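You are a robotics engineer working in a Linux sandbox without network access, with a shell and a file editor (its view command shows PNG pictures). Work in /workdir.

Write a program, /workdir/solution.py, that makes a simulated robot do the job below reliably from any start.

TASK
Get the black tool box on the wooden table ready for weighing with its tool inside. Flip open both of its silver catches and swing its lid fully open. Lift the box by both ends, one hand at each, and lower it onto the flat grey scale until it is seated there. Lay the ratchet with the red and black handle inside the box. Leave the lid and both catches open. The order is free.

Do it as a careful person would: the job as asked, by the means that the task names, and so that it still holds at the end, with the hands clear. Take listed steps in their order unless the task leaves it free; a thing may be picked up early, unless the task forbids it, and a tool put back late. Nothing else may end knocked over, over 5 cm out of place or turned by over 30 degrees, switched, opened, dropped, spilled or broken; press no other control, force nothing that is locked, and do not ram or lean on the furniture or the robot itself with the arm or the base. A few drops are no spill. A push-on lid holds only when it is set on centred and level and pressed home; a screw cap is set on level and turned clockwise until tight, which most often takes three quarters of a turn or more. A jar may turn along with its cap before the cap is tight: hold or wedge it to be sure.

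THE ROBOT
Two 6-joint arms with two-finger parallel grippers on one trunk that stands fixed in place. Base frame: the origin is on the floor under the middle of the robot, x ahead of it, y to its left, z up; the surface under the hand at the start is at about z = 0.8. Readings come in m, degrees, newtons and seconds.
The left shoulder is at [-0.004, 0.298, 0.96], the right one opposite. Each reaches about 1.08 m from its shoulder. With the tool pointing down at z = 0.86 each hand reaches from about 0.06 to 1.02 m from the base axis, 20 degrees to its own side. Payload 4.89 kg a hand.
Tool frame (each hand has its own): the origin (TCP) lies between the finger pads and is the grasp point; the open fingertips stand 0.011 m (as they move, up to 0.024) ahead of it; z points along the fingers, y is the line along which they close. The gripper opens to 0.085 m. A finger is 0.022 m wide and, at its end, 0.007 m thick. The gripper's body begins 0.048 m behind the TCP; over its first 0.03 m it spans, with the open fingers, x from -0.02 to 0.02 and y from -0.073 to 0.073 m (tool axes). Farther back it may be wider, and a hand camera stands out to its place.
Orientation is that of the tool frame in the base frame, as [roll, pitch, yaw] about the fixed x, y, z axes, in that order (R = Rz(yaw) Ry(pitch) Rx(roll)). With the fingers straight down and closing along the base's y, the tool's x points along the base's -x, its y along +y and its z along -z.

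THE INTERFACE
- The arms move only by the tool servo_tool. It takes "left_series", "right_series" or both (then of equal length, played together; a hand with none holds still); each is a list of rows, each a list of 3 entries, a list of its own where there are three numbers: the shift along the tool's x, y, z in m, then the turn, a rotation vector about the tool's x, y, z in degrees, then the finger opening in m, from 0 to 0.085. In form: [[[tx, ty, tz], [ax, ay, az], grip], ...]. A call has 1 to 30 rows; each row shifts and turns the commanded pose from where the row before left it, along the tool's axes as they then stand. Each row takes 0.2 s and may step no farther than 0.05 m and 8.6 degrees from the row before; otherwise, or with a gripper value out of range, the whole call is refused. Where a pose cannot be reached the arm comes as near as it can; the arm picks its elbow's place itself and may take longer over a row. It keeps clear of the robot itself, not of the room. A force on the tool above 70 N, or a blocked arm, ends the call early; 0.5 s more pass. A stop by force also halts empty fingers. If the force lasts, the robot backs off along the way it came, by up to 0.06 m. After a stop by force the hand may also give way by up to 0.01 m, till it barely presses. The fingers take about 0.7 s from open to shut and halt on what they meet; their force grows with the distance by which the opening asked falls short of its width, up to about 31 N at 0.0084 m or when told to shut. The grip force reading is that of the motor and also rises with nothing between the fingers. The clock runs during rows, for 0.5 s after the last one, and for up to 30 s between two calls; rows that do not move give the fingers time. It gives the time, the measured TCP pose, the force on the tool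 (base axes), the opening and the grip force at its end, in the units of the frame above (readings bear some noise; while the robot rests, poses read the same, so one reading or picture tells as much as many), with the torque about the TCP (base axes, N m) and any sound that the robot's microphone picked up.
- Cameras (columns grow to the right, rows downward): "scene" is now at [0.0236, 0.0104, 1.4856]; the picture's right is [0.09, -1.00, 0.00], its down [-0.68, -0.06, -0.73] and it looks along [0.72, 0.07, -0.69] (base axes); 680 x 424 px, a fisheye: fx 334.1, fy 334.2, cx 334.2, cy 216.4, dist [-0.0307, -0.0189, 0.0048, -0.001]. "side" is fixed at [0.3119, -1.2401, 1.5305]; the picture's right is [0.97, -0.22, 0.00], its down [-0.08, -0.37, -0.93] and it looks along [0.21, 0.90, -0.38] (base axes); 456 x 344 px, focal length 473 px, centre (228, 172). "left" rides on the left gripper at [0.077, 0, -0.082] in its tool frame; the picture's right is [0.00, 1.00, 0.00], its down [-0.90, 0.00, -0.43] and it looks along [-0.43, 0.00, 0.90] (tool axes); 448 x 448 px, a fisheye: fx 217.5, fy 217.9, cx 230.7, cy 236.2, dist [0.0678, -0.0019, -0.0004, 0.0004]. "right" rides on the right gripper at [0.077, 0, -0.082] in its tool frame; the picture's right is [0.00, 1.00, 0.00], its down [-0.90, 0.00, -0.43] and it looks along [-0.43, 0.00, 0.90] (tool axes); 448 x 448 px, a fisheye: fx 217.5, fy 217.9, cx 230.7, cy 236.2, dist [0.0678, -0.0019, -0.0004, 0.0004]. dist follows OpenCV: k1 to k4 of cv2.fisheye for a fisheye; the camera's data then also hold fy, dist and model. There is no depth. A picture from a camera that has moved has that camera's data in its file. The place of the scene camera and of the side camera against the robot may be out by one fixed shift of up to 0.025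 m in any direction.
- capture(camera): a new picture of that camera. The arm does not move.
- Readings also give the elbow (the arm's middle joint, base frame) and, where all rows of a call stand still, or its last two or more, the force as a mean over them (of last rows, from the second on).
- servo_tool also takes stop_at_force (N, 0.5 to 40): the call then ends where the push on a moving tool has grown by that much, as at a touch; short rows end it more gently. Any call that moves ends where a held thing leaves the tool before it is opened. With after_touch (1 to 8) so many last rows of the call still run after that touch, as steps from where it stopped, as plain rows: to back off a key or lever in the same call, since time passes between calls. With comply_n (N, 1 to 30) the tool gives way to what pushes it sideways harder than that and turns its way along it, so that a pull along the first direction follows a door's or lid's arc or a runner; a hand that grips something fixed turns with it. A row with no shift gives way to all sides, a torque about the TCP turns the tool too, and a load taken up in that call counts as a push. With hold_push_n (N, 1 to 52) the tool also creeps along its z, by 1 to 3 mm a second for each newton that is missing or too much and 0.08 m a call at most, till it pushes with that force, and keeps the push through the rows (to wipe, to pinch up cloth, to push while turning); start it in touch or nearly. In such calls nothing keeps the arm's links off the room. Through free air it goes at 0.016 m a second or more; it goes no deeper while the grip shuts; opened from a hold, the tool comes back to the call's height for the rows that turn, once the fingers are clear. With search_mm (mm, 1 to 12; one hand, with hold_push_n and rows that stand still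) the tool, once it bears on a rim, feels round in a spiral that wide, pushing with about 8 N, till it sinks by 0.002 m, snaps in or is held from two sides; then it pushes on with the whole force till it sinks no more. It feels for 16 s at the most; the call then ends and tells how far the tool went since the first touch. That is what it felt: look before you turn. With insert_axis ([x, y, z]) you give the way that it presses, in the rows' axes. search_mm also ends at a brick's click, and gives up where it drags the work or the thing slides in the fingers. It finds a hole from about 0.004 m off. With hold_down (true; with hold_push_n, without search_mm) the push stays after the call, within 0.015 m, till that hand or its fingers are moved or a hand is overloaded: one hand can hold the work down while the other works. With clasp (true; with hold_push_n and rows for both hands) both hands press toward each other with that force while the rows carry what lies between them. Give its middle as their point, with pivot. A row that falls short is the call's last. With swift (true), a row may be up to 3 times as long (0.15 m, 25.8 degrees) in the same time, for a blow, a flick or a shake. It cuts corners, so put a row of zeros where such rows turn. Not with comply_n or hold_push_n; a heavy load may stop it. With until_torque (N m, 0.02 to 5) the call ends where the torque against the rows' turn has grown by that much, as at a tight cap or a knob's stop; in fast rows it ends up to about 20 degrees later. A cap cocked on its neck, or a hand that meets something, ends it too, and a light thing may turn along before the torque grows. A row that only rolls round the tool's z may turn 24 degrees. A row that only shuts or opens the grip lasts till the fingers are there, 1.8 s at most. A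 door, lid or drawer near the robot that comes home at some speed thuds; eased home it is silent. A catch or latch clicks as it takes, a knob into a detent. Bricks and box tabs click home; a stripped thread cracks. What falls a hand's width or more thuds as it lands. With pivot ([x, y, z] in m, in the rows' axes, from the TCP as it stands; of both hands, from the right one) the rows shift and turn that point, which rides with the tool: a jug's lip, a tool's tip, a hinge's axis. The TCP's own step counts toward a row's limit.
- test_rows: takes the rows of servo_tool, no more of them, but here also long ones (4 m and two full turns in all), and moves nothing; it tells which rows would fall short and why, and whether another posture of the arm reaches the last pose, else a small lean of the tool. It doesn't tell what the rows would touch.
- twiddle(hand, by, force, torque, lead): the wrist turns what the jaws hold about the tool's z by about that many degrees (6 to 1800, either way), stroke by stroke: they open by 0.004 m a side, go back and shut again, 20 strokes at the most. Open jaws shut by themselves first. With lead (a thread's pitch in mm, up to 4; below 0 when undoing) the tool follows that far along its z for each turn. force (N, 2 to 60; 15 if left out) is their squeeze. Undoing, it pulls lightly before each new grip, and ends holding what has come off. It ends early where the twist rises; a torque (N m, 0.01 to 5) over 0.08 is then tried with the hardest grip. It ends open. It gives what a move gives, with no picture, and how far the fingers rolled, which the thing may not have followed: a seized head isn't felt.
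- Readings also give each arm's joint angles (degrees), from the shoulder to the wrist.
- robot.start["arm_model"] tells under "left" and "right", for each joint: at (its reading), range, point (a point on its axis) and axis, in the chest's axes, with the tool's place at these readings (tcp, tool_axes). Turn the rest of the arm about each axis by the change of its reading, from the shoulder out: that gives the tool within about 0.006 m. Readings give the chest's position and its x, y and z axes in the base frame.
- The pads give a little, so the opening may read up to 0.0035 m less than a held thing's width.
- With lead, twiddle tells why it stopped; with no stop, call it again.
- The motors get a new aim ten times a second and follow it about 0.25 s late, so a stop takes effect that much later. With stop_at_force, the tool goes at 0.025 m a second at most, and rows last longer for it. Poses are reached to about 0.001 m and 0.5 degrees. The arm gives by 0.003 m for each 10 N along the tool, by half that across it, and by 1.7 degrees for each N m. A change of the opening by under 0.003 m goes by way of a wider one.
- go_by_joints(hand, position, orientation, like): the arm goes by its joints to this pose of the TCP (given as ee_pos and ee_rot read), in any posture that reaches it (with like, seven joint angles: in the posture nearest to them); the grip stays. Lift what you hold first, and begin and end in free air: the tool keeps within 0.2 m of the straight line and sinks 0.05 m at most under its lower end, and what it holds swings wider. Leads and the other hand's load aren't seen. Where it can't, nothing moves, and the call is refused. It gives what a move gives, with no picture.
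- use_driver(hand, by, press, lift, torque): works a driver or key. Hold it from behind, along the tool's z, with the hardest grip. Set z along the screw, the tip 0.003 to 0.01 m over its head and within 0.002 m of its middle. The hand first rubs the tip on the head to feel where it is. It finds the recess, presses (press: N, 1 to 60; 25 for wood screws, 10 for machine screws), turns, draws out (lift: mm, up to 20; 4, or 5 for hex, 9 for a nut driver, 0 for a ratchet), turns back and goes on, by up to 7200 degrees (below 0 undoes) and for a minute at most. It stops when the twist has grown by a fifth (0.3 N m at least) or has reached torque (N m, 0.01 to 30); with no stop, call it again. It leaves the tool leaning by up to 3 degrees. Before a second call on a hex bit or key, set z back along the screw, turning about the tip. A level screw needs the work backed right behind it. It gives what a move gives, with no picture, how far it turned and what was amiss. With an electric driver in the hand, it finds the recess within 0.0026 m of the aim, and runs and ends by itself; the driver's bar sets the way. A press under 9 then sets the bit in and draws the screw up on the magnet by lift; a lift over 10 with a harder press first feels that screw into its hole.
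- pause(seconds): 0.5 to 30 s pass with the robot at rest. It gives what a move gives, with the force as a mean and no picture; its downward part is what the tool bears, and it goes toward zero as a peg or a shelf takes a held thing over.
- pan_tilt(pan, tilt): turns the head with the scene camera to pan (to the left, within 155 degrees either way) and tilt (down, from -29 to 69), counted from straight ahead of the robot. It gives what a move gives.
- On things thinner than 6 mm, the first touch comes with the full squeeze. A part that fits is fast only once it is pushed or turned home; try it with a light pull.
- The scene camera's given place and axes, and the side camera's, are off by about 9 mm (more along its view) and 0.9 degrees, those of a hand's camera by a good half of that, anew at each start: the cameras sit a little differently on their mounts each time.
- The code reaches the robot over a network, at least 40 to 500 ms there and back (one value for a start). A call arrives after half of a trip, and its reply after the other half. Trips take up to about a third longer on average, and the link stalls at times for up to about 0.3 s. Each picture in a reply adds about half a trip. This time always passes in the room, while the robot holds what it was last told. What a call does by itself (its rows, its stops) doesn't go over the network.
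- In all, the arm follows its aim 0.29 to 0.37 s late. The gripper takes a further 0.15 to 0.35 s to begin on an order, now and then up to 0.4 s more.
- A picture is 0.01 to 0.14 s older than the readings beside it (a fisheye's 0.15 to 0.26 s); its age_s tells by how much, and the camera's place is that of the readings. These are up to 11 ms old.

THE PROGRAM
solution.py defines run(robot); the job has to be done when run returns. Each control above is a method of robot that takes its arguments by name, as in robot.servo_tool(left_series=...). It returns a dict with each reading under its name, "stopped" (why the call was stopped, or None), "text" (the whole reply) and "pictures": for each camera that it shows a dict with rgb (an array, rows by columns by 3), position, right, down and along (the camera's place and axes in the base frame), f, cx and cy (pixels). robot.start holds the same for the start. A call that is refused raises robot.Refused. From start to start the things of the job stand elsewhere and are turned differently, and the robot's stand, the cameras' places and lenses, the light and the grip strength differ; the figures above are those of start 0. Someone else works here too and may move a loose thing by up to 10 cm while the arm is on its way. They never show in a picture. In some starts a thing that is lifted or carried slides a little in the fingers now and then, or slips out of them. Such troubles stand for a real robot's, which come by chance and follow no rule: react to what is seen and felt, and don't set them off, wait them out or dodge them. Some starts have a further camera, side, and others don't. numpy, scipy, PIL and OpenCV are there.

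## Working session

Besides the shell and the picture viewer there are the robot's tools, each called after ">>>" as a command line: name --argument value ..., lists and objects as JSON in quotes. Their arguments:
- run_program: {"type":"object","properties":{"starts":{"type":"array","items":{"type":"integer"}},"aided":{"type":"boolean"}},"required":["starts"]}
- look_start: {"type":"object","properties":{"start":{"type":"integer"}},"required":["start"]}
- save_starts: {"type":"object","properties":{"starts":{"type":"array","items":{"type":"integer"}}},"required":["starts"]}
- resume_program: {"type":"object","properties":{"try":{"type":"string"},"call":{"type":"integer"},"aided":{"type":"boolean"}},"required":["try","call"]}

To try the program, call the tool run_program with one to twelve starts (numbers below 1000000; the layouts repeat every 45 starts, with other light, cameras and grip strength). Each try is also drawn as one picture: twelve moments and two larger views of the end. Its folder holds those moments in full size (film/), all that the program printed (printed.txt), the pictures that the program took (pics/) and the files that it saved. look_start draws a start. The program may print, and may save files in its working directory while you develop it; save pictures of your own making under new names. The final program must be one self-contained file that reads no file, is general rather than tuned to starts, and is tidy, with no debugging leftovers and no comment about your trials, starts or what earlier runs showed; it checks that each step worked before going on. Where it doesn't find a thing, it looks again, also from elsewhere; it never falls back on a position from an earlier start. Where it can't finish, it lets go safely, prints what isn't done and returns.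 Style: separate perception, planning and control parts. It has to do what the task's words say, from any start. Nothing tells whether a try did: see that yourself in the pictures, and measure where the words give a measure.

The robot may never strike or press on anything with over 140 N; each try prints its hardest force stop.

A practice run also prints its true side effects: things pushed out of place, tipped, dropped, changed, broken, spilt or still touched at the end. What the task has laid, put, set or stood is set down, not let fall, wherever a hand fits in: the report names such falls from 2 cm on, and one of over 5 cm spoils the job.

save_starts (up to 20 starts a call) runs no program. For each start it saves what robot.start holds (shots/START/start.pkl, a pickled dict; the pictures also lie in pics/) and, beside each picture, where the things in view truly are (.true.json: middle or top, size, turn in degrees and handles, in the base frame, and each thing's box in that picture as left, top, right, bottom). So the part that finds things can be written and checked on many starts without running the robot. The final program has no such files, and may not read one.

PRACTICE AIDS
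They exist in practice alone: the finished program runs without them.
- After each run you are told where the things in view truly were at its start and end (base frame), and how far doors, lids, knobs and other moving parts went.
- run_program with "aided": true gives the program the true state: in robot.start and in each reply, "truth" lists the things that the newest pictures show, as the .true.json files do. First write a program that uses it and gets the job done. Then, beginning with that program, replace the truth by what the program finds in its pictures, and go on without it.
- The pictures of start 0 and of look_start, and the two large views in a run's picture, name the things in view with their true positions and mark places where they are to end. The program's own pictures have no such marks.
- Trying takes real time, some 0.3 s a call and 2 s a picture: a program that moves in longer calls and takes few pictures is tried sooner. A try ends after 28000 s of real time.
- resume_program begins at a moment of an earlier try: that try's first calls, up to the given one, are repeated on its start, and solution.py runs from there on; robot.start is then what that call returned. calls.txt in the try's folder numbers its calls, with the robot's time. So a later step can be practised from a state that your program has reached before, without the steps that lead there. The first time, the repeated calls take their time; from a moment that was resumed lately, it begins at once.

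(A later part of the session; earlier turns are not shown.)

```bash
cd /workdir; cat src/p1*
```

```text
# =============================================================================
# Perception
# =============================================================================

CAMERAS = ("scene", "left", "right")
WOOD, GREY, DARK, RED, YELLOW, BRIGHTNESS = range(6)
USUAL_WOOD = (0.2, 0.3, 5.0)


def ramp(value, low, high):
    """0 at low and 1 at high, which may lie either way round."""
    return np.clip((value - low) / (high - low), 0.0, 1.0)


def colour_features(rgb):
    """Redness, yellowness and brightness, all as logarithms."""
    red, green, blue = np.moveaxis(np.log(np.asarray(rgb, np.float32) + 8), -1, 0)
    return red - green, green - blue, (red + green + blue) / 3


class View:
    """One fisheye picture, with the robot masked out and its colours classed."""

    def __init__(self, camera, picture, bulk, usual_wood=USUAL_WOOD):
        axes = np.column_stack([picture["right"], picture["down"], picture["along"]])
        self.camera = camera
        self.stated = pose(picture["position"], Rotation.from_matrix(axes).as_matrix())
        self.eye = self.stated
        self.focal = np.array([picture["f"], picture.get("fy", picture["f"])])
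        self.centre = np.array([picture["cx"], picture["cy"]])
        self.distortion = np.asarray(picture["dist"], float)
        self.rgb = np.asarray(picture["rgb"], np.float32)
        self.open = self._open_pixels(*bulk)
        features = colour_features(cv2.GaussianBlur(self.rgb, (0, 0), 0.7))
        self.wood = self._wood_colour(features, usual_wood)
        self.classes = self._classes(features)

    def _bent(self, angle):
        return angle * (1 + angle ** 2 * np.polyval(self.distortion[::-1], angle ** 2))

    def pixels(self, points, eye=None):
        local = apply(inverse(self.eye if eye is None else eye), points)
        across = np.hypot(local[..., 0], local[..., 1]) + 1e-12
        angle = np.arctan2(across, local[..., 2])
        radius = np.where(angle < 1.4, self._bent(angle), 10.0)
        return self.centre + self.focal * local[..., :2] * (radius / across)[..., None]

    def rays(self, pixels):
        flat = (pixels - self.centre) / self.focal
        radius = np.linalg.norm(flat, axis=-1, keepdims=True) + 1e-12
        angles = np.linspace(0.0, 1.4, 200)
        angle = np.interp(radius, self._bent(angles), angles)
        return np.concatenate([np.sin(angle) * flat / radius, np.cos(angle)], -1) @ self.eye[:3, :3].T

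    def _coarse_rays(self):
        rows, columns = self.rgb.shape[:2]
        return self.rays(np.stack(np.meshgrid(np.arange(1.5, columns, 4), np.arange(1.5, rows, 4)), -1))

    def _open_pixels(self, centres, radii):
        """1 where the picture shows the room, 0 on the robot and outside the lens."""
        ways = centres - self.eye[:3, 3]
        distances = np.linalg.norm(ways, axis=1)
        apart_enough = distances > radii + 0.025
        cones = np.arcsin((radii[apart_enough] + 0.009) / distances[apart_enough]) + 0.02
        covered = (self._coarse_rays() @ unit(ways[apart_enough]).T > np.cos(cones)).any(-1)
        if self.camera in HANDS:
            covered[int(self.centre[1] + 0.6 * self.focal[1]) // 4:] = True
        covered = cv2.resize(covered.astype(np.uint8), self.rgb.shape[1::-1], interpolation=cv2.INTER_NEAREST)
        unlit = (cv2.blur(self.rgb, (5, 5)).max(-1) < 4).astype(np.uint8)
        regions = cv2.connectedComponents(unlit)[1]
        corners = regions[[0, 0, -1, -1], [0, -1, 0, -1]]
        outside = cv2.dilate(np.isin(regions, corners[corners > 0]).astype(np.uint8), np.ones((15, 15)))
        return ((covered | outside) == 0).astype(np.float32)

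    def _wood_colour(self, features, usual):
        """The most common of the colours that may be the table's."""
        redness, yellowness, brightness = features
        likely = ((self.open > 0) & (np.abs(redness - 0.21) < 0.2)
                  & (np.abs(yellowness - 0.32) < 0.2) & (brightness > 4.2))
        samples = np.stack([redness[likely], yellowness[likely], brightness[likely]], -1)
        counts, *bins = np.histogram2d(samples[:, 0], samples[:, 1], 20, [(0.01, 0.41), (0.12, 0.52)])
        peak = np.unravel_index(cv2.blur(counts, (3, 3)).argmax(), counts.shape)
        near = np.abs(samples[:, :2] - [bins[0][peak[0]], bins[1][peak[1]]] - 0.01).max(1) < 0.06
        return np.median(samples[near], 0) if near.sum() > 4000 else usual

    def _classes(self, features):
        redness, yellowness, brightness = (own - base for own, base in zip(features, self.wood))
        warmth = redness + yellowness
        lit = ramp(brightness, -0.95, -0.65)
        neutral = ramp(warmth, -0.14, -0.26) * ramp(warmth, -0.72, -0.6)
        red = ramp(redness, 0.2, 0.45) * ramp(yellowness, 0.15, 0.0)
        wood = ramp(warmth, -0.26, -0.14) * ramp(redness, 0.25, 0.15) * ramp(yellowness, 0.35, 0.2)
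        return np.stack([wood * lit, neutral * lit, (1 - lit) * (1 - red) * ramp(yellowness, 0.6, 0.3),
                         red, ramp(yellowness, 0.4, 0.8), brightness], -1).astype(np.float32)

    @staticmethod
    def sample(image, pixels):
        """Values of an image between its pixels; 0 outside it."""
        flat = pixels.reshape(-1, 2).astype(np.float32)
        padded = np.pad(flat, ((0, -len(flat) % 1024 + 1024), (0, 0))).reshape(-1, 1024, 2)
        values = cv2.remap(image, padded, None, cv2.INTER_LINEAR)
        return values.reshape(-1, *image.shape[2:])[:len(flat)].reshape(pixels.shape[:-1] + image.shape[2:])

    def sees(self, points, blocks=()):
        seen = self.sample(self.open, self.pixels(points)) > 0.99
        for block in blocks:
            seen &= ~block.hides(self.eye[:3, 3], points)
        return seen

    def classes_at(self, points):
        return self.sample(self.classes, self.pixels(points))


class Chart:
    """The colour classes of some views, drawn onto a square of one level plane."""

    def __init__(self, views, middle, z, reach, cell, blocks=()):
        ticks = np.arange(-reach, reach + cell / 2, cell)
        self.corner, self.cell, self.size = np.asarray(middle[:2]) - reach, cell, len(ticks)
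        self.points = lattice(middle[0] + ticks, middle[1] + ticks, z)
        total, weights = 0.0, 1e-9
        for view in views:
            distance = np.linalg.norm(self.points - view.eye[:3, 3], axis=1)
            weight = view.sees(self.points, blocks) * (view.focal[0] / distance) ** 2
            total, weights = total + weight[:, None] * view.classes_at(self.points), weights + weight
        self.classes = (total / weights[:, None]).astype(np.float32)
        self.seen = weights > 1e-6

    def cells(self, points):
        index = np.clip(np.rint((points[..., :2] - self.corner) / self.cell).astype(int), 0, self.size - 1)
        return index[..., 1] * self.size + index[..., 0]

    def filtered(self, values, operation, width):
        """One value a cell, put through a morphological filter with a disc of this width."""
        disc = cv2.getStructuringElement(cv2.MORPH_ELLIPSE, (int(width / self.cell) | 1,) * 2)
        return cv2.morphologyEx(values.reshape(self.size, -1).astype(np.float32), operation, disc).ravel()

    def mean(self, values, frames, points):
        """The mean of one value a cell under points that ride with each frame."""
        return values[self.cells(apply(frames, points))].mean(-1)


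def best_fits(rate, places, yaws, step, count=1):
    """The best rated (rating, x, y, yaw) on a grid, each refined and apart from the others."""
    grid = np.array([(x, y, yaw) for x, y in places[:, :2] for yaw in yaws], float)
    ratings = np.concatenate([rate(flat_pose(*part.T)) for part in np.array_split(grid, len(grid) // 4000 + 1)])
    steps = np.array([step, step, yaws[1] - yaws[0]])
    around = np.array(list(itertools.product((0, -0.5, 0.5, -1, 1), repeat=3)))
    found = []
    for _ in range(count):
        best = grid[ratings.argmax()]
        ratings[(np.abs(grid - best) < 2.5 * steps).all(1)] = -np.inf
        for shrink in (1, 0.5, 0.25, 0.12):
            trials = best + around * steps * shrink
            rated = rate(flat_pose(*trials.T))
            best = trials[rated > rated.max() - 1e-4].mean(0)
        found.append((rated.max(), *best))
    return sorted(found, reverse=True)


def find_table(views):
    """The rectangle that holds the most wood, turned so that the fence is at its +y."""
    chart = Chart(views, (0.7, 0.0), TABLE_Z, 1.8, 0.015)
    wood = chart.classes[:, WOOD] - 0.3 * chart.seen
    inside, outside = patch(np.subtract(TABLE_HALF, 0.02), (14, 10)), border(np.add(TABLE_HALF, 0.04), (14, 10))
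    places = lattice(np.arange(0.3, 1.3, 0.05), np.arange(-1.2, 1.21, 0.05))
    rating, x, y, yaw = best_fits(lambda at: chart.mean(wood, at, inside) - 0.5 * chart.mean(wood, at, outside),
                                  places, np.arange(0, 180, 10), 0.05)[0]
    if rating < 0.15:
        return None
    frames = flat_pose(x, y, [yaw, yaw + 180])
    beyond = patch((TABLE_HALF[0], 0.05), (14, 3)) + (TABLE_HALF[1] + 0.1) * Y
    return frames[chart.mean(chart.classes[:, YELLOW], frames, beyond).argmax()]


def on_table(table, points, inset=0.0):
    return (np.abs(apply(inverse(table), points)[..., :2]) < np.subtract(TABLE_HALF, inset)).all(-1)


def table_places(table, inset, step):
    return apply(table, lattice(*[np.arange(inset - half, half - inset, step) for half in TABLE_HALF]))


def box_guesses(views, table, height):
    """Poses at which a block of the box's size would hide the most of the table."""
    layers = []
    for z in (0.0, height / 2, height):
        chart = Chart(views[:1], table[:3, 3], TABLE_Z + z, 0.8, 0.01)
        evidence = 0.0
        for view in views:
            eye, classes = view.eye[:3, 3], view.classes_at(chart.points)
            behind = eye + (chart.points - eye) * (eye[2] - TABLE_Z) / (eye[2] - TABLE_Z - z)
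            boxlike = (classes[:, DARK] + (z == height) * classes[:, GREY]) * on_table(table, behind)
            evidence = evidence + view.sees(chart.points) * (boxlike - 2 * classes[:, [WOOD, YELLOW]].sum(1))
        layers.append(evidence)
    evidence, inside = np.mean(layers, 0), patch(np.subtract(BOX_HALF, 0.005), (7, 13))
    fits = best_fits(lambda at: chart.mean(evidence, at, inside),
                     table_places(table, 0.09, 0.025), np.arange(0, 180, 10), 0.025, count=3)
    return [flat_pose(*fit[1:]) for fit in fits]


def handle_evidence(views, box):
    """Above 0 where the lid's bar shows as a thin line at the front, below 0 where it is missing."""
    points = apply(box, LID_BAR + np.linspace(-0.03, 0.03, 13)[:, None] * Y)
    contrasts = []
    for view in views:
        seen = view.sees(points, [SHUT_BOX.placed(box)])
        if seen.mean() > 0.6:
            across = unit(np.cross(box[:3, 1], points[6] - view.eye[:3, 3]))
            strip = points[seen, None] + np.linspace(-0.016, 0.016, 33)[:, None] * across
            profile = np.log(np.median(view.sample(view.rgb, view.pixels(strip)), 0) + 20)
            rises = (profile[7:-7] - profile[:-14]) * (profile[7:-7] - profile[14:])
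            contrasts.append(np.sqrt(max(rises.sum(1).max(), 0.0)))
    return np.mean(contrasts) - 0.45 if contrasts else 0.0


def facing_like(frame, other):
    """The frame, or the frame turned half round, whichever heads more like the other."""
    return frame if frame[:3, 0] @ other[:3, 0] > 0 else frame @ pose(turn=about(Z, 180))


def find_scale(views, table, hiding, near=None):
    """The grey rectangle, turned so that its dark button lies where it belongs.

    Given an earlier pose, the scale is taken to have stayed there as far as it is hidden.
    """
    middle, reach, cell = (table[:3, 3], 0.85, 0.005) if near is None else (near[:3, 3], 0.3, 0.003)
    chart = Chart(views, middle, TABLE_Z + 0.8 * SCALE_TOP, reach, cell, hiding)
    grey = chart.classes[:, GREY] * on_table(table, chart.points) - chart.classes[:, WOOD]
    credit = 0.0 if near is None else 0.6 * ~chart.seen
    within, without = grey + credit, grey - credit
    inside, rim = patch(np.subtract(SCALE_HALF, 0.015), (6, 8)), border(np.subtract(SCALE_HALF, 0.004), (9, 11))
    outside = border(np.add(SCALE_HALF, 0.006), (9, 11))

    def rate(at):
        rating = (2 * chart.mean(within, at, inside) + chart.mean(within, at, rim) - chart.mean(without, at, outside)) / 4
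        if near is None:
            return rating
        return rating - 0.8 * np.linalg.norm(at[:, :3, 3] - middle, axis=1) - 0.1 * np.abs(at[:, :3, 0] @ near[:3, 1])

    places = table_places(table, 0.06, 0.02)
    places = places[np.abs(places - middle)[:, :2].max(1) < reach - 0.14]
    rating, x, y, yaw = best_fits(rate, places, np.arange(0, 180, 10), 0.02)[0]
    if near is not None:
        return facing_like(flat_pose(x, y, yaw), near) if rating > 0.35 else None
    if rating < 0.6:
        return None
    frames = flat_pose(x, y, [yaw, yaw + 180])
    spot = TARE + patch((0.012, 0.012), (7, 7))
    brightness = chart.classes[chart.cells(apply(frames, spot)), BRIGHTNESS]
    return frames[(np.median(brightness, 1) - np.sort(brightness, 1)[:, :4].mean(1)).argmax()]


def find_ratchet(views, middle, reach, floor, allowed, blocks):
    """The red cap and collar with black between them and a thin metal shaft beyond.

    Gives a rating and the pose. allowed tells for points whether the ratchet may lie there.
    """
    chart = Chart(views, middle, floor + 0.013, reach, 0.002 if reach < 0.4 else 0.003, blocks)
    red, wood, brightness = chart.classes[:, [RED, WOOD, BRIGHTNESS]].T
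    red = red * allowed(chart.points)
    gleam = chart.filtered(chart.filtered(brightness, cv2.MORPH_TOPHAT, 0.026) * chart.seen, cv2.MORPH_DILATE, 0.008)
    metal = np.maximum(ramp(gleam, 0.25, 0.7), chart.filtered(wood, cv2.MORPH_BLACKHAT, 0.04)) * chart.seen
    cap, collar = patch((0.006, 0.012), (4, 7)) - 0.090 * X, patch((0.011, 0.010), (6, 6)) - 0.004 * X
    grip, shaft = (patch((0.027, 0.005), (8, 3)) + x * X for x in (-0.05, 0.042))

    def rate(at):
        ends = np.sqrt(chart.mean(red, at, cap) * chart.mean(red, at, collar))
        return ends * (1 + 0.5 * chart.mean(metal - red, at, shaft)) - 0.4 * chart.mean(red + wood, at, grip)

    reddest = np.argsort(-red)[:600]
    places = np.unique(np.round(chart.points[reddest[red[reddest] > 0.3]] / 0.009), axis=0) * 0.009
    if not len(places):
        return 0.0, None
    rating, x, y, yaw = best_fits(rate, places, np.arange(0, 360, 6), 0.009, count=2)[0]
    return rating, flat_pose(x, y, yaw, floor)


def edge_samples(block, eye, spacing, creases):
    """Points on a block's outline as seen from the eye, and on the edges of its top.

    Gives the points, the edges' directions, ways into the face that is seen
    and whether each point lies on the outline.
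    """
    local = apply(inverse(block.frame), eye)
    rows = []
    for along, (first, second) in enumerate(((2, 1), (2, 0), (0, 1))):
        for signs in itertools.product((1, -1), repeat=2):
            facing = [sign * local[axis] > block.half[axis] for sign, axis in zip(signs, (first, second))]
            outline = facing[0] != facing[1]
            if not (outline or creases and all(facing) and first == 2):
                continue
            normals = [sign * np.eye(3)[axis] for sign, axis in zip(signs, (first, second))]
            inward = -normals[0] - normals[1] if outline else -normals[1]
            length = block.half[along] - spacing / 2
            for place in np.linspace(-length, length, int(2 * length / spacing) + 1 if length > 0 else 0):
                rows.append([*((normals[0] + normals[1]) * block.half + place * np.eye(3)[along]),
                             *np.eye(3)[along], *inward, outline])
    rows, turn = np.reshape(rows, (-1, 10)), block.frame[:3, :3].T
    return apply(block.frame, rows[:, :3]), rows[:, 3:6] @ turn, rows[:, 6:9] @ turn, rows[:, 9] > 0


@dataclass
class Edges:
    """Where one view shows the edges of one thing."""
    view: View
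    thing: str
    points: np.ndarray          # in the thing's frame
    normals: np.ndarray         # in the picture
    pixels: np.ndarray
    spread: np.ndarray          # px
    sought: int                 # how many points could have shown an edge


def find_edges(view, thing, frame, parts, hiding, reach):
    """Looks across each expected edge, up to reach (m) away, for the real one."""
    eye = apply(inverse(frame), view.eye[:3, 3])
    found = [edge_samples(part, eye, 0.04 if thing == "table" else 0.015, part is SHUT_BOX) for part in parts]
    points, along, inward, outline = (np.concatenate(column) for column in zip(*found))
    keep = view.sees(apply(frame, points), hiding)
    if thing == "table":
        keep &= points[:, 2] > -0.001
    points, along, inward, outline = points[keep], along[keep], inward[keep], outline[keep]
    middle, ahead, within = (view.pixels(apply(frame, points + 0.002 * way)) for way in (0, along, inward))
    tangents = unit(ahead - middle)
    normals = tangents[:, ::-1] * (1, -1)
    normals *= -np.sign(((within - middle) * normals).sum(1, keepdims=True))
    zoom = view.focal[0] / np.linalg.norm(points - eye, axis=1)
    window = np.clip(reach * zoom, 2.0, 30.0)[:, None]
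    offsets = np.arange(-34.0, 34.1, 0.5)
    scan = middle[:, None] + offsets[:, None] * normals[:, None]
    colours = np.mean([view.sample(view.rgb, scan + s * tangents[:, None]) for s in (-1.5, 0, 1.5)], 0)
    classes, clear = view.sample(view.classes, scan), view.sample(view.open, scan) > 0.99
    own = classes[..., WOOD] if thing == "table" else classes[..., DARK] + classes[..., GREY]
    own = np.where(outline[:, None], own, classes[..., BRIGHTNESS] / 0.6)
    slope = np.linalg.norm(colours[:, 9:-7] - colours[:, 7:-9], axis=-1)
    strength = slope * ramp(own[:, 3:-13] - own[:, 13:-3], 0.3, 0.7) * clear[:, 3:-13] * clear[:, 13:-3]
    strength *= ramp(np.abs(offsets[8:-8]) / window, 1.0, 0.8) * (1 - 0.015 * np.abs(offsets[8:-8]))
    around = np.clip(strength.argmax(1)[:, None] + np.arange(-2, 3), 0, slope.shape[1] - 1)
    weights = np.take_along_axis(slope, around, 1) ** 2 + 1e-9
    offset = (offsets[8:-8][around] * weights).sum(1) / weights.sum(1)
    good = strength.max(1, initial=0) > 5
    by_wood = classes[:, np.abs(offsets) < 4, WOOD].max(1, initial=0) > 0.5
    return Edges(view, thing, points[good], normals[good], (middle + offset[:, None] * normals)[good],
                 np.hypot(1.3, 0.002 * zoom[good]), (good | by_wood).sum())


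class Tracker:
    """Poses of the table and the box and the cameras' mounting errors, estimated together.

    Each picture's edges update one Gaussian estimate, so views from different
    hand poses calibrate the cameras as the job goes on.
    """

    SLOTS = {"table": slice(0, 3), "box": slice(3, 6),
             "scene": slice(6, 12), "left": slice(12, 18), "right": slice(18, 24)}
    UNKNOWN = (0.03, 0.03, 5.0)
    MOUNTS = {"scene": [0.014] * 3 + [0.8] * 3, "left": [0.004] * 3 + [0.45] * 3, "right": [0.004] * 3 + [0.45] * 3}

    def __init__(self):
        self.state = np.zeros(24)
        self.covariance = np.diag(np.concatenate([self.UNKNOWN, self.UNKNOWN, *self.MOUNTS.values()]) ** 2)

    def copy(self):
        twin = Tracker()
        twin.state, twin.covariance = self.state.copy(), self.covariance.copy()
        return twin

    def loosen(self, name, spread):
        slot = self.SLOTS[name]
        self.covariance[slot, slot] += np.diag(np.square(spread))

    def put(self, thing, frame):
        self.state[self.SLOTS[thing]] = (*frame[:2, 3], yaw_of(frame))
        self.loosen(thing, self.UNKNOWN)

    def frame(self, thing, z=TABLE_Z, state=None):
        return flat_pose(*(self.state if state is None else state)[self.SLOTS[thing]], z)

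    def eye(self, view, state=None):
        error = (self.state if state is None else state)[self.SLOTS[view.camera]]
        return view.stated @ pose(error[:3], Rotation.from_rotvec(error[3:], degrees=True).as_matrix())

    def box_spread(self):
        """How far off the ends of the box may be."""
        variances = np.diag(self.covariance)[self.SLOTS["box"]]
        return np.sqrt(variances[:2].max() + variances[2] * np.radians(BOX_HALF[1]) ** 2)

    def _misses(self, edges, z, state):
        frame = self.frame(edges.thing, z if edges.thing == "box" else TABLE_Z, state)
        pixels = edges.view.pixels(apply(frame, edges.points), self.eye(edges.view, state))
        return ((pixels - edges.pixels) * edges.normals).sum(1)

    def _all_edges(self, views, world, z, reach):
        top = slab(TABLE_HALF, (-0.03, 0.0))
        parts = [] if world.box is None else [BODY, LID.placed(swung(world.lid))] if world.lid else [SHUT_BOX]
        box = self.frame("box", z)
        hiding = [part.placed(box) for part in parts]
        for view in views:
            view.eye = self.eye(view)
            yield find_edges(view, "table", self.frame("table"), [top], hiding, reach)
            if parts:
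                yield find_edges(view, "box", box, parts, hiding, reach)

    def update(self, views, world, reaches):
        """Fits the edges in the views; gives how many of the box's were met, and their share."""
        z = TABLE_Z if world.box is None else world.box[2, 3]
        prior, firmness = self.state.copy(), np.linalg.inv(self.covariance)
        for reach in reaches:
            found = list(self._all_edges(views, world, z, reach))
            slopes = [self._slopes(edges, z) for edges in found]
            misses = np.concatenate([self._misses(edges, z, self.state) for edges in found])
            slopes, spread = np.concatenate(slopes), np.concatenate([edges.spread for edges in found])
            step = np.zeros_like(prior)
            for tolerance in np.geomspace(max(reach * 200, 1.0), max(reach * 60, 0.7), 5):
                weights = 1 / (1 + ((misses + slopes @ step) / tolerance) ** 2) / spread ** 2
                information = firmness + slopes.T @ (weights[:, None] * slopes)
                step = np.linalg.solve(information, firmness @ (prior - self.state) - slopes.T @ (weights * misses))
            self.state = self.state + step
        self.covariance = np.linalg.inv(information)
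        for view in views:
            view.eye = self.eye(view)
        boxes = [edges for edges in found if edges.thing == "box"]
        met = sum((np.abs(self._misses(edges, z, self.state)) < edges.spread).sum() for edges in boxes)
        return met, met / max(1, sum(edges.sought for edges in boxes))

    def _slopes(self, edges, z):
        slopes = np.zeros((len(edges.points), len(self.state)))
        misses = self._misses(edges, z, self.state)
        for index in np.r_[self.SLOTS[edges.thing], self.SLOTS[edges.view.camera]]:
            nudged = self.state.copy()
            nudged[index] += 1e-4
            slopes[:, index] = (self._misses(edges, z, nudged) - misses) / 1e-4
        return slopes


class Eyes:
    """Takes pictures and keeps the world's poses up to date with them."""

    def __init__(self, robot, world):
        self.robot, self.world = robot, world
        self.tracker = Tracker()
        self.woods = dict.fromkeys(CAMERAS, USUAL_WOOD)

    def views(self, cameras, bulk, pictures=None):
        out = []
        for camera in cameras:
            picture = (pictures or self.robot.capture(camera=camera)["pictures"])[camera]
            view = View(camera, picture, bulk, self.woods[camera])
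            view.eye, self.woods[camera] = self.tracker.eye(view), view.wood
            out.append(view)
        return out

    def head_turned(self):
        self.tracker.loosen("scene", [0.005] * 3 + [0.1] * 3)

    def box_touched(self):
        self.tracker.loosen("box", (0.002, 0.002, 0.5))

    def box_carried(self, goal):
        self.tracker.put("box", goal)
        self._adopt(self.tracker, goal[2, 3])

    def _adopt(self, tracker, z=None, views=()):
        world, self.tracker = self.world, tracker
        world.table = tracker.frame("table")
        if z is not None:
            box = tracker.frame("box", z)
            if world.ratchet_inside:
                world.ratchet = box @ inverse(world.box) @ world.ratchet
            world.box = box
        for view in views:
            view.eye = tracker.eye(view)

    def search_table(self, views):
        table = find_table(views)
        if table is None:
            return False
        self.tracker.put("table", table)
        self.tracker.update(views, World(), (0.07, 0.04, 0.02, 0.01))
        self._adopt(self.tracker)
        return True

    def search_box(self, views):
        """Finds the box anywhere on the table, and whether its lid is open."""
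        world, best = self.world, (50, None, None)
        lids = (0.0, LID_OPEN) if len(world.open_catches) == 2 else (0.0,)
        guesses = box_guesses(views, world.table, BOX_RIM if world.lid else BOX_TOP)
        if world.box is not None:
            guesses = [facing_like(guess, world.box) for guess in guesses] + [world.box]
        for guess, lid in itertools.product(guesses, lids):
            seated = world.scale is not None and not stays_off(guess, SCALE, world.scale, 0.0)
            trial = replace(world, box=raised(guess, TABLE_Z + seated * SCALE_TOP), lid=lid)
            tracker = self.tracker.copy()
            tracker.put("box", guess)
            met, share = tracker.update(views, trial, (0.04, 0.025, 0.012, 0.006))
            if share > 0.4 and met > best[0]:
                best = met, tracker, trial
        if best[1] is None:
            return False
        world.lid = best[2].lid
        self._adopt(best[1], best[2].box[2, 3], views)
        return True

    def follow_box(self, views):
        """Refines the box's pose; tells whether the box is about where it was."""
        free = self.tracker.copy()
        free.loosen("box", (0.01, 0.01, 2.0))
        met, share = free.update(views, self.world, (0.025, 0.012, 0.006))
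        if met < 15 or share < 0.4:
            return False
        distance, turn = apart(free.frame("box"), self.tracker.frame("box"))
        if distance + 0.002 * turn < 0.003 + 2 * self.tracker.box_spread():
            free = self.tracker.copy()
            free.update(views, self.world, (0.02, 0.01, 0.006, 0.004))
        self._adopt(free, self.world.box[2, 3], views)
        return True

    def tell_front(self, views):
        """Turns the box's frame so that the handle is at its front; tells whether that is clear."""
        turned = self.world.box @ pose(turn=about(Z, 180))
        lead = handle_evidence(views, self.world.box) - handle_evidence(views, turned)
        if lead < 0:
            self.tracker.state[Tracker.SLOTS["box"]][2] += 180
            self._adopt(self.tracker, self.world.box[2, 3])
        return abs(lead) > 0.3

    def _hiding(self, box=None):
        return [block.placed(self.world.box if box is None else box) for block in self.world.box_blocks()]

    def search_scale(self, views, box=None):
        """Finds the scale; one that is partly hidden keeps its pose unless wood shows in its place."""
        world = self.world
        hiding = [Block(block.frame, block.half + 0.01) for block in self._hiding(box)]
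        if world.scale is not None:
            chart = Chart(views, world.scale[:3, 3], TABLE_Z + SCALE_TOP, 0.15, 0.004, hiding)
            top = patch(np.subtract(SCALE_HALF, 0.012), (12, 16))
            seen, bare = (chart.mean(values, world.scale, top) for values in (chart.seen, chart.classes[:, WOOD]))
            if seen < 0.85 and bare < 0.05:
                return True
        scale = find_scale(views, world.table, hiding, world.scale)
        if scale is not None:
            world.scale = scale
        return scale is not None

    def search_ratchet(self, views, near=None):
        """Finds the ratchet on the table or in the open box."""
        world, hiding = self.world, self._hiding()
        within = slab(BOX_HALF, (-1.0, 1.0)).placed(world.box)
        middle, reach = (world.table[:3, 3], 0.8) if near is None else (near[:3, 3], 0.24)
        fits = [(*find_ratchet(views, middle, reach, TABLE_Z,
                               lambda at: on_table(world.table, at, -0.03) & (within.distance(at) > 0), hiding), False)]
        if world.lid:
            fits.append((*find_ratchet(views, world.box[:3, 3], 0.24, world.box[2, 3] + BOX_WALL,
                                       lambda at: within.distance(at) < 0, hiding), True))
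        rating, found, inside = max(fits, key=lambda fit: fit[0])
        if rating > 0.3:
            world.ratchet, world.ratchet_inside = found, inside
        return rating > 0.3

    def chart_bare_wood(self, views):
        chart = Chart(views, self.world.table[:3, 3], TABLE_Z, 0.85, 0.01, self._hiding())
        beneath = slab(np.add(BOX_HALF, 0.035), (-1, 1)).placed(self.world.box).distance(chart.points) < 0
        earlier = False if self.world.bare is None else self.world.bare(chart.points)
        wood = np.where(chart.seen, chart.classes[:, WOOD] > 0.4, earlier)
        bare = (wood | beneath) & on_table(self.world.table, chart.points)
        self.world.bare = lambda points: bare[chart.cells(points)]
```

```bash
cd /workdir; sed -n 1,330p src/p2*
```

```text
# =============================================================================
# Planning
# =============================================================================

HEAD = [Block.spanning((-0.14, 0.0), (-0.04, 0.04), (0.8, 1.5)),
        Block.spanning((-0.12, 0.09), (-0.11, 0.11), (1.41, 1.6))]
DOWN = aimed(-Z, -X)
HOVER = 0.205                   # height of the fingertips over the table between steps
CARRY_HEIGHT = 0.047            # of the box's floor over the table
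CATCH_PIVOT = np.array([0.0, 0.12, 0.091])
CATCH_STOP = 0.088              # height of the open catch's thumb tab
BAR_OPENING = 0.03
WALL_OPENING = 0.045
RATCHET_OPENING = 0.048
RATCHET_GRIP = 0.035            # x of the place where the ratchet balances
RATCHET_SHARE = 0.094           # of the weight of box and ratchet together
CLASP_GAP = 0.003               # between fingertips and box where a clasp begins
CAMERA_PLACE = np.array([0.077, 0.0, -0.082])
CAMERA_AIM = unit([-0.22, 0.0, 0.97])  # toward the part of the picture that the fingers leave free
JOINT_WEIGHTS = np.array([2.0, 2.0, 1.5, 1.0, 1.0, 0.7])


@dataclass
class Ways:
    """Many ways to do one thing: tool poses (way, step, 4, 4), and what speaks against each."""
    tools: np.ndarray
    costs: np.ndarray
    opening: float


@dataclass
class Choice:
    """One hand's way, in the frame of the thing that it works on."""
    cost: float = np.inf
    hand: str = None
    tools: np.ndarray = None
    goal: np.ndarray = None


@dataclass
class Carry:
    """Each hand's hovering, ready and holding pose on the box."""
    cost: float = np.inf
    holds: dict = None
    slides: bool = False


def cheapest(options, default):
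    return min(options, key=lambda option: option.cost, default=default)


def combinations(*values):
    return np.array(list(itertools.product(*values)), float).T


def leaning(lean, sway, roll):
    """Fingers down, rolled, swayed toward +y and then leant toward +x."""
    return about(Y, -lean) @ about(X, sway) @ about(Z, roll) @ DOWN


def held_at(point, turn, on_tool):
    """Tool poses that bring a point of the tool to the given points."""
    return pose(point - turn @ np.asarray(on_tool, float), turn)


def catch_ways(side):
    """Shut fingers push the thumb tab outward round its pivot, then down onto its stop."""
    lean, sway, roll = combinations((-10, 0, 12, 25, 40), np.arange(-45, 46, 15), (0, 180))
    turn, tip = leaning(lean, sway, roll), (0.0, 0.0, fingertip(0.0))

    def extent(way):
        return np.abs(way @ turn[:, :, :2].transpose(1, 0, 2).reshape(3, -1)).reshape(-1, 2) @ (0.011, 0.007)

    depth = -0.1205 - extent(X) + 0.035 * np.tan(np.radians(np.minimum(lean, 0)))
    steps = []
    for angle in (0, 20, 40, 60):
        swing = about(X, -side * angle)
        touch = CATCH_PIVOT * (1, side, 1) + swing @ (0.0, side * 0.011, 0.046)
        inner = -side * swing[:, 1]
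        steps.append(held_at(touch + extent(inner)[:, None] * inner + depth[:, None] * X, turn, tip))
    start = shifted(steps[0], -side * (0.016 + 0.015 * np.sin(np.radians(np.maximum(-side * sway, 0))))[:, None] * Y)
    pressed = shifted(steps[-1], (0.0, side * 0.002, -0.017))
    hover = shifted(start, (HOVER - 0.137) * Z)
    tools = np.stack([hover, start, *steps, pressed, shifted(pressed, (-0.005, 0.0, HOVER - CATCH_STOP))], 1)
    return Ways(tools, (np.where(lean < 0, 4, 1) * lean / 45) ** 2 + (sway / 50) ** 2, 0.0)


def lid_ways(release):
    """The fingers pinch the lid's bar, which rolls between them up to the angle of release.

    Gives the ways and the lid's angle at each of their steps.
    """
    first, last, sway, roll = combinations((5, 20, 35, 50, 65), np.arange(-45, 76, 15),
                                           np.arange(-45, 46, 15), (90, 270))
    angles = np.linspace(0, release, 15)
    lean = first[:, None] + (last - first)[:, None] * angles / release
    arc = held_at(apply(swung(angles), LID_BAR), leaning(lean, sway[:, None], roll[:, None]), (0.0, 0.0, 0.007))
    before, after = backed(arc[:, :1], 0.04), backed(arc[:, -1:], 0.04)
    tools = np.concatenate([raised(before, HOVER + 0.022), before, arc, after, shifted(after, 0.04 * Z)], 1)
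    costs = ((first - 35) / 60) ** 2 + ((first - last - 30) / 120) ** 2 + (sway / 50) ** 2
    return Ways(tools, costs + (LID_OPEN - release) / 12, BAR_OPENING), np.r_[0, 0, angles, LID_OPEN, LID_OPEN]


def pinch_ways(end, balance):
    """One finger inside an end wall and one outside, at the box's point of balance."""
    lean, sway, roll = combinations(np.arange(-20, 51, 10), (0, 10, -10, 20, -20), (0, 180))
    hold = held_at((balance, end * (BOX_HALF[1] - BOX_WALL / 2), 0.099), leaning(lean, sway, roll), (0.0, 0.0, 0.005))
    hold = shifted(hold, np.maximum(0.0003 * np.abs(sway), 0.0007 * (lean - 35))[:, None] * Z)
    tools = np.stack([raised(hold, HOVER + 0.022), hold, hold], 1)
    return Ways(tools, (lean / 55) ** 2 + (sway / 16) ** 2, WALL_OPENING)


def clasp_ways(heading, y=0.0):
    """Both open fingertips lean against the face that looks toward this heading.

    On a long face, y tells where along it; there the hand stays higher, over the catch.
    """
    into, along = combinations((0, 10, 18, 28, 45), np.arange(-60, 61, 15))
    facing = about(Z, heading)
    turn, outward = facing @ about(X, along) @ about(Y, into) @ aimed(-Z, X), facing[:, 0]
    height = np.interp(into, (0, 10, 28), (0.135, 0.128, 0.115) if y else (0.135, 0.11, 0.095))
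    touch = outward * (np.abs(outward[:2]) @ BOX_HALF) + y * Y + height[:, None] * Z
    hold = held_at(touch + CLASP_GAP * outward, turn, (-0.011, 0.0, fingertip(FULL_OPENING)))
    ready = shifted(hold, 0.009 * outward)
    tools = np.stack([raised(shifted(ready, 0.012 * outward), HOVER + 0.05), ready, hold], 1)
    return Ways(tools, ((into - 24) / (40 if y else 28)) ** 2 + (along / 60) ** 2, FULL_OPENING)


def fitting(ways, parts):
    """Those of the ways to hold the box that meet no part of it on the way down."""
    hover, ready, hold = ways.tools.swapaxes(0, 1)
    path = [shifted(ready, share * (hover - ready)[:, :3, 3]) for share in np.linspace(0, 1, 15)]
    spheres = hand_spheres(ways.opening)
    centres = apply(np.array([*path, hold]), spheres[:, :3])
    clear = np.all([part.distance(centres) > spheres[:, 3] + spheres[:, 4] for part in parts], (0, 1, 3))
    return Ways(ways.tools[clear], ways.costs[clear], ways.opening)


def ratchet_ways():
    """The fingers close on the shaft, their tips just clear of what it lies on."""
    lean, roll = combinations((0, 15, -15, 30, -30), (0, 180))
    height = 0.004 + 0.008 * np.abs(np.sin(np.radians(lean)))
    hold = held_at(RATCHET_GRIP * X + height[:, None] * Z, leaning(lean, 0 * lean, roll), (0.0, 0.0, fingertip(0.012)))
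    hold = shifted(hold, 0.008 * np.tan(np.radians(lean))[:, None] * X)
    return Ways(np.stack([raised(hold, HOVER + 0.022), hold], 1), (lean / 25) ** 2, RATCHET_OPENING)


def ratchet_beds():
    """Places for the ratchet on the box's floor, and what speaks against each."""
    x, y, yaw = combinations((0.0, 0.015), (-0.06, -0.03, 0.0, 0.03, 0.06), np.arange(0, 360, 15))
    beds = flat_pose(x, y, yaw, BOX_WALL) @ pose(-RATCHET_GRIP * X)
    corners = apply(beds, patch(RATCHET_HALF, (2, 2)))
    fits = (np.abs(corners[..., :2]) < np.subtract(BOX_HALF, 0.02)).all((1, 2))
    return beds[fits], (0.3 * np.cos(np.radians(yaw)) ** 2 + (y / 0.15) ** 2)[fits]


def ratchet_spheres(hold):
    """Spheres round the ratchet, in the frame of the tool that holds it."""
    centres = apply(inverse(hold), np.linspace(-0.086, 0.086, 7)[:, None] * X + 0.016 * Z)
    return np.column_stack([centres, np.full(7, 0.016), np.full(7, 0.004)])


def seats(world):
    """Poses of the box on the scale, and what speaks against each."""
    yaws = np.arange(0, 360, 7.5)
    centred = world.scale @ flat_pose(0.0, 0.0, yaws, SCALE_TOP)
    button = apply(inverse(centred), apply(world.scale, TARE))[:, 0]
    aside = -np.sign(button) * (BOX_HALF[0] + TARE_RADIUS + 0.003 - np.abs(button))
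    spared = (aside > -0.026) & (aside < 0.018)
    off_centre = centred @ pose(aside[:, None] * X)
    frames = np.concatenate([off_centre[spared], centred @ pose(-0.006 * X)])
    return frames, np.concatenate([0.3 * (aside[spared] / 0.025) ** 2, np.full(len(yaws), 1.2)])


def route(start, goal, slides):
    """The box's way: straight over the table, or up, across while it turns, and down."""
    if slides:
        return filled([start, goal], 0.04, 10.0)
    ends = [raised(frame, TABLE_Z + CARRY_HEIGHT) for frame in (start, goal)]
    return np.concatenate([start[None], filled(ends, 0.08, 15.0), goal[None]])


@functools.cache
def hold_kinds(lid, open_catches, balance):
    if lid:
        kinds = [([pinch_ways(end, balance) for end in (1, -1)], 1.0, False)]
    else:
        kinds = [([clasp_ways(90), clasp_ways(270)], 1.6, False)]
        kinds += [([clasp_ways(0, y), clasp_ways(180, y)], 6.0, True) for y in (0.124, -0.124)]
    parts = World(lid=lid, open_catches=open_catches).box_blocks()
    return [([fitting(ways, parts) for ways in pair][::order], cost, slides)
            for pair, cost, slides in kinds for order in (1, -1)]


def holds_for(world, may_slide):
    """Ways to hold the box as (ways of the left and the right hand, cost, whether it only slides).

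    It is lifted by its two ends alone. Clasped across one end, it is just slid on the table.
    """
    kinds = hold_kinds(world.lid, world.open_catches, round(balance_of(world), 3))
    return [kind for kind in kinds if not kind[2] or may_slide and is_on_table(world.box)]


def is_on_table(box):
    return box[2, 3] < TABLE_Z + SCALE_TOP / 2


def has_room(world, frames):
    """For poses of the box on the table, whether only bare wood lies under it."""
    room = world.bare(apply(frames, patch(np.add(BOX_HALF, 0.012), (7, 13)))).all(-1)
    room[room] = stays_off(frames[room], SCALE, world.scale, 0.02)
    if not world.ratchet_inside:
        room[room] = stays_off(frames[room], RATCHET, world.ratchet, 0.02)
    return room


def thinned(tools):
    """Just so many of a dense run of poses that each step fits one row."""
    kept = [tools[0]]
    for previous, tool in itertools.pairwise(tools):
        if steps_between(kept[-1], tool, ROW_LENGTH, ROW_TURN) > 1:
            kept.append(previous)
    return np.array(kept + [tools[-1]])


def gap_between(one, other):
    """The least gap between two sets of spheres, each given as centres and radii."""
    (centres, radii), (others, other_radii) = one[:2], other[:2]
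    squares = ((centres ** 2).sum(-1)[..., :, None] + (others ** 2).sum(-1)[..., None, :]
               - 2 * centres @ np.swapaxes(others, -1, -2))
    return (np.sqrt(np.maximum(squares, 0)) - radii[:, None] - other_radii).min((-1, -2))


def strain(ease):
    """What speaks against a pose: nothing at an ease of 1, and everything below 0."""
    return np.where(ease < 0, np.inf, 1.5 * (1 - np.clip(ease, 0, 1)) ** 2)


@dataclass
class Room:
    """What an arm has to keep clear of. Riding blocks are given in frames of their own."""
    blocks: list
    riding: list = ()
    frames: np.ndarray = None
    other_arm: tuple = None
    floor: float = TABLE_Z
    load: np.ndarray = None


class Planner:
    """Chooses how each step is done, by reach and by clearance."""

    def __init__(self, arms):
        self.arms = arms
        self.parks = {hand: pose((0.3, 0.27 * arm.side, 1.26), DOWN) for hand, arm in arms.items()}
        self.parked = {hand: arm.spheres(self.parks[hand], FULL_OPENING) for hand, arm in arms.items()}
        self.catch_ways = {side: catch_ways(side) for side in (1, -1)}
        self.lid_ways = [lid_ways(release) for release in (LID_OPEN - 1.5, 95.0, 86.0)]
        self.ratchet_ways, self.beds = ratchet_ways(), ratchet_beds()
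        self.mishaps = []

    @staticmethod
    def other(hand):
        return HANDS[hand == "left"]

    @staticmethod
    def surroundings(world, without=()):
        box = [] if "box" in without or world.box is None else [block.placed(world.box) for block in world.box_blocks(without)]
        return HEAD + world.fence_blocks() + world.loose_blocks(without) + box

    def reach_ease(self, hand, tools):
        return self.arms[hand].joints(tools)[1] / 0.02

    def ease(self, hand, tools, opening, room, angles=None, extra=0.0):
        """For each pose: 1 or more where it is comfortable, 0 where it is just possible."""
        centres, radii, wanted = self.arms[hand].spheres(tools, opening, angles)
        links = len(Arm.LINK_RADII)
        if room.load is not None:
            centres = np.concatenate([centres, apply(tools, room.load[:, :3])], -2)
            radii, wanted = np.append(radii, room.load[:, 3]), np.append(wanted, room.load[:, 4])
        moving = centres[..., 3:, :]
        gaps = np.full(moving.shape[:-1], np.inf)
        for block in room.blocks:
            gaps = np.minimum(gaps, block.distance(moving))
        local = apply(inverse(room.frames), moving) if room.riding else None
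        for block in room.riding:
            gaps = np.minimum(gaps, block.distance(local))
        floors = np.where(np.arange(3, len(radii)) < links, TABLE_Z, room.floor)
        gaps = np.minimum(gaps - np.asarray(extra)[..., None], moving[..., 2] - floors)
        ease = ((gaps - radii[3:] - wanted[3:]) / (2 * wanted[3:])).min(-1)
        arms = gap_between((centres[..., links - 3:, :], radii[links - 3:]), (centres[..., :7, :], radii[:7]))
        if room.other_arm is not None:
            arms = np.minimum(arms, gap_between((centres, radii), room.other_arm))
        return np.minimum(ease, (arms - 0.025) / 0.04)

    def doubts(self, hand, tools):
        """What speaks against ways that pass a pose at which this hand has failed before."""
        misses = [inverse(tool) @ tools for own, tool in self.mishaps if own == hand]
        return sum(0.5 * ((np.linalg.norm(miss[..., :3, 3], axis=-1) < 0.07)
                          & (np.trace(miss, axis1=-2, axis2=-1) > 3.98)).any(1) for miss in misses)

    def ranked(self, hand, tools, costs, opening, room, count=1):
        """The best few (cost, index) among ways given in the base frame."""
        bounds = costs + strain(self.reach_ease(hand, tools).min(1)) + self.doubts(hand, tools)
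        order = np.argsort(bounds)[:np.isfinite(bounds).sum()]
        found = []
        for start in range(0, len(order), 12):
            some = order[start:start + 12]
            if len(found) >= count and found[count - 1][0] <= bounds[some[0]]:
                break
            totals = bounds[some] + strain(self.ease(hand, tools[some], opening, room).min(1))
            found = sorted(found + [pair for pair in zip(totals, some) if np.isfinite(pair[0])])
        return found[:count]

    def choose(self, ways, frame, room, hands=HANDS):
        return cheapest([Choice(cost, hand, ways.tools[index]) for hand in hands
                         for cost, index in self.ranked(hand, frame @ ways.tools, ways.costs, ways.opening,
                                                        replace(room, other_arm=self.parked[self.other(hand)]))],
                        Choice())

    def catch(self, world, side):
        return self.choose(self.catch_ways[side], world.box, Room(self.surroundings(world, [f"catch{side:+d}"])))

    def lid(self, world):
        blocks, best = self.surroundings(world, ["lid", "handle"]), Choice()
        for ways, angles in self.lid_ways:
            if ways.costs.min() < best.cost:
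                best = cheapest([best, self.choose(ways, world.box, Room(blocks, [LID], world.box @ swung(angles)))], None)
```

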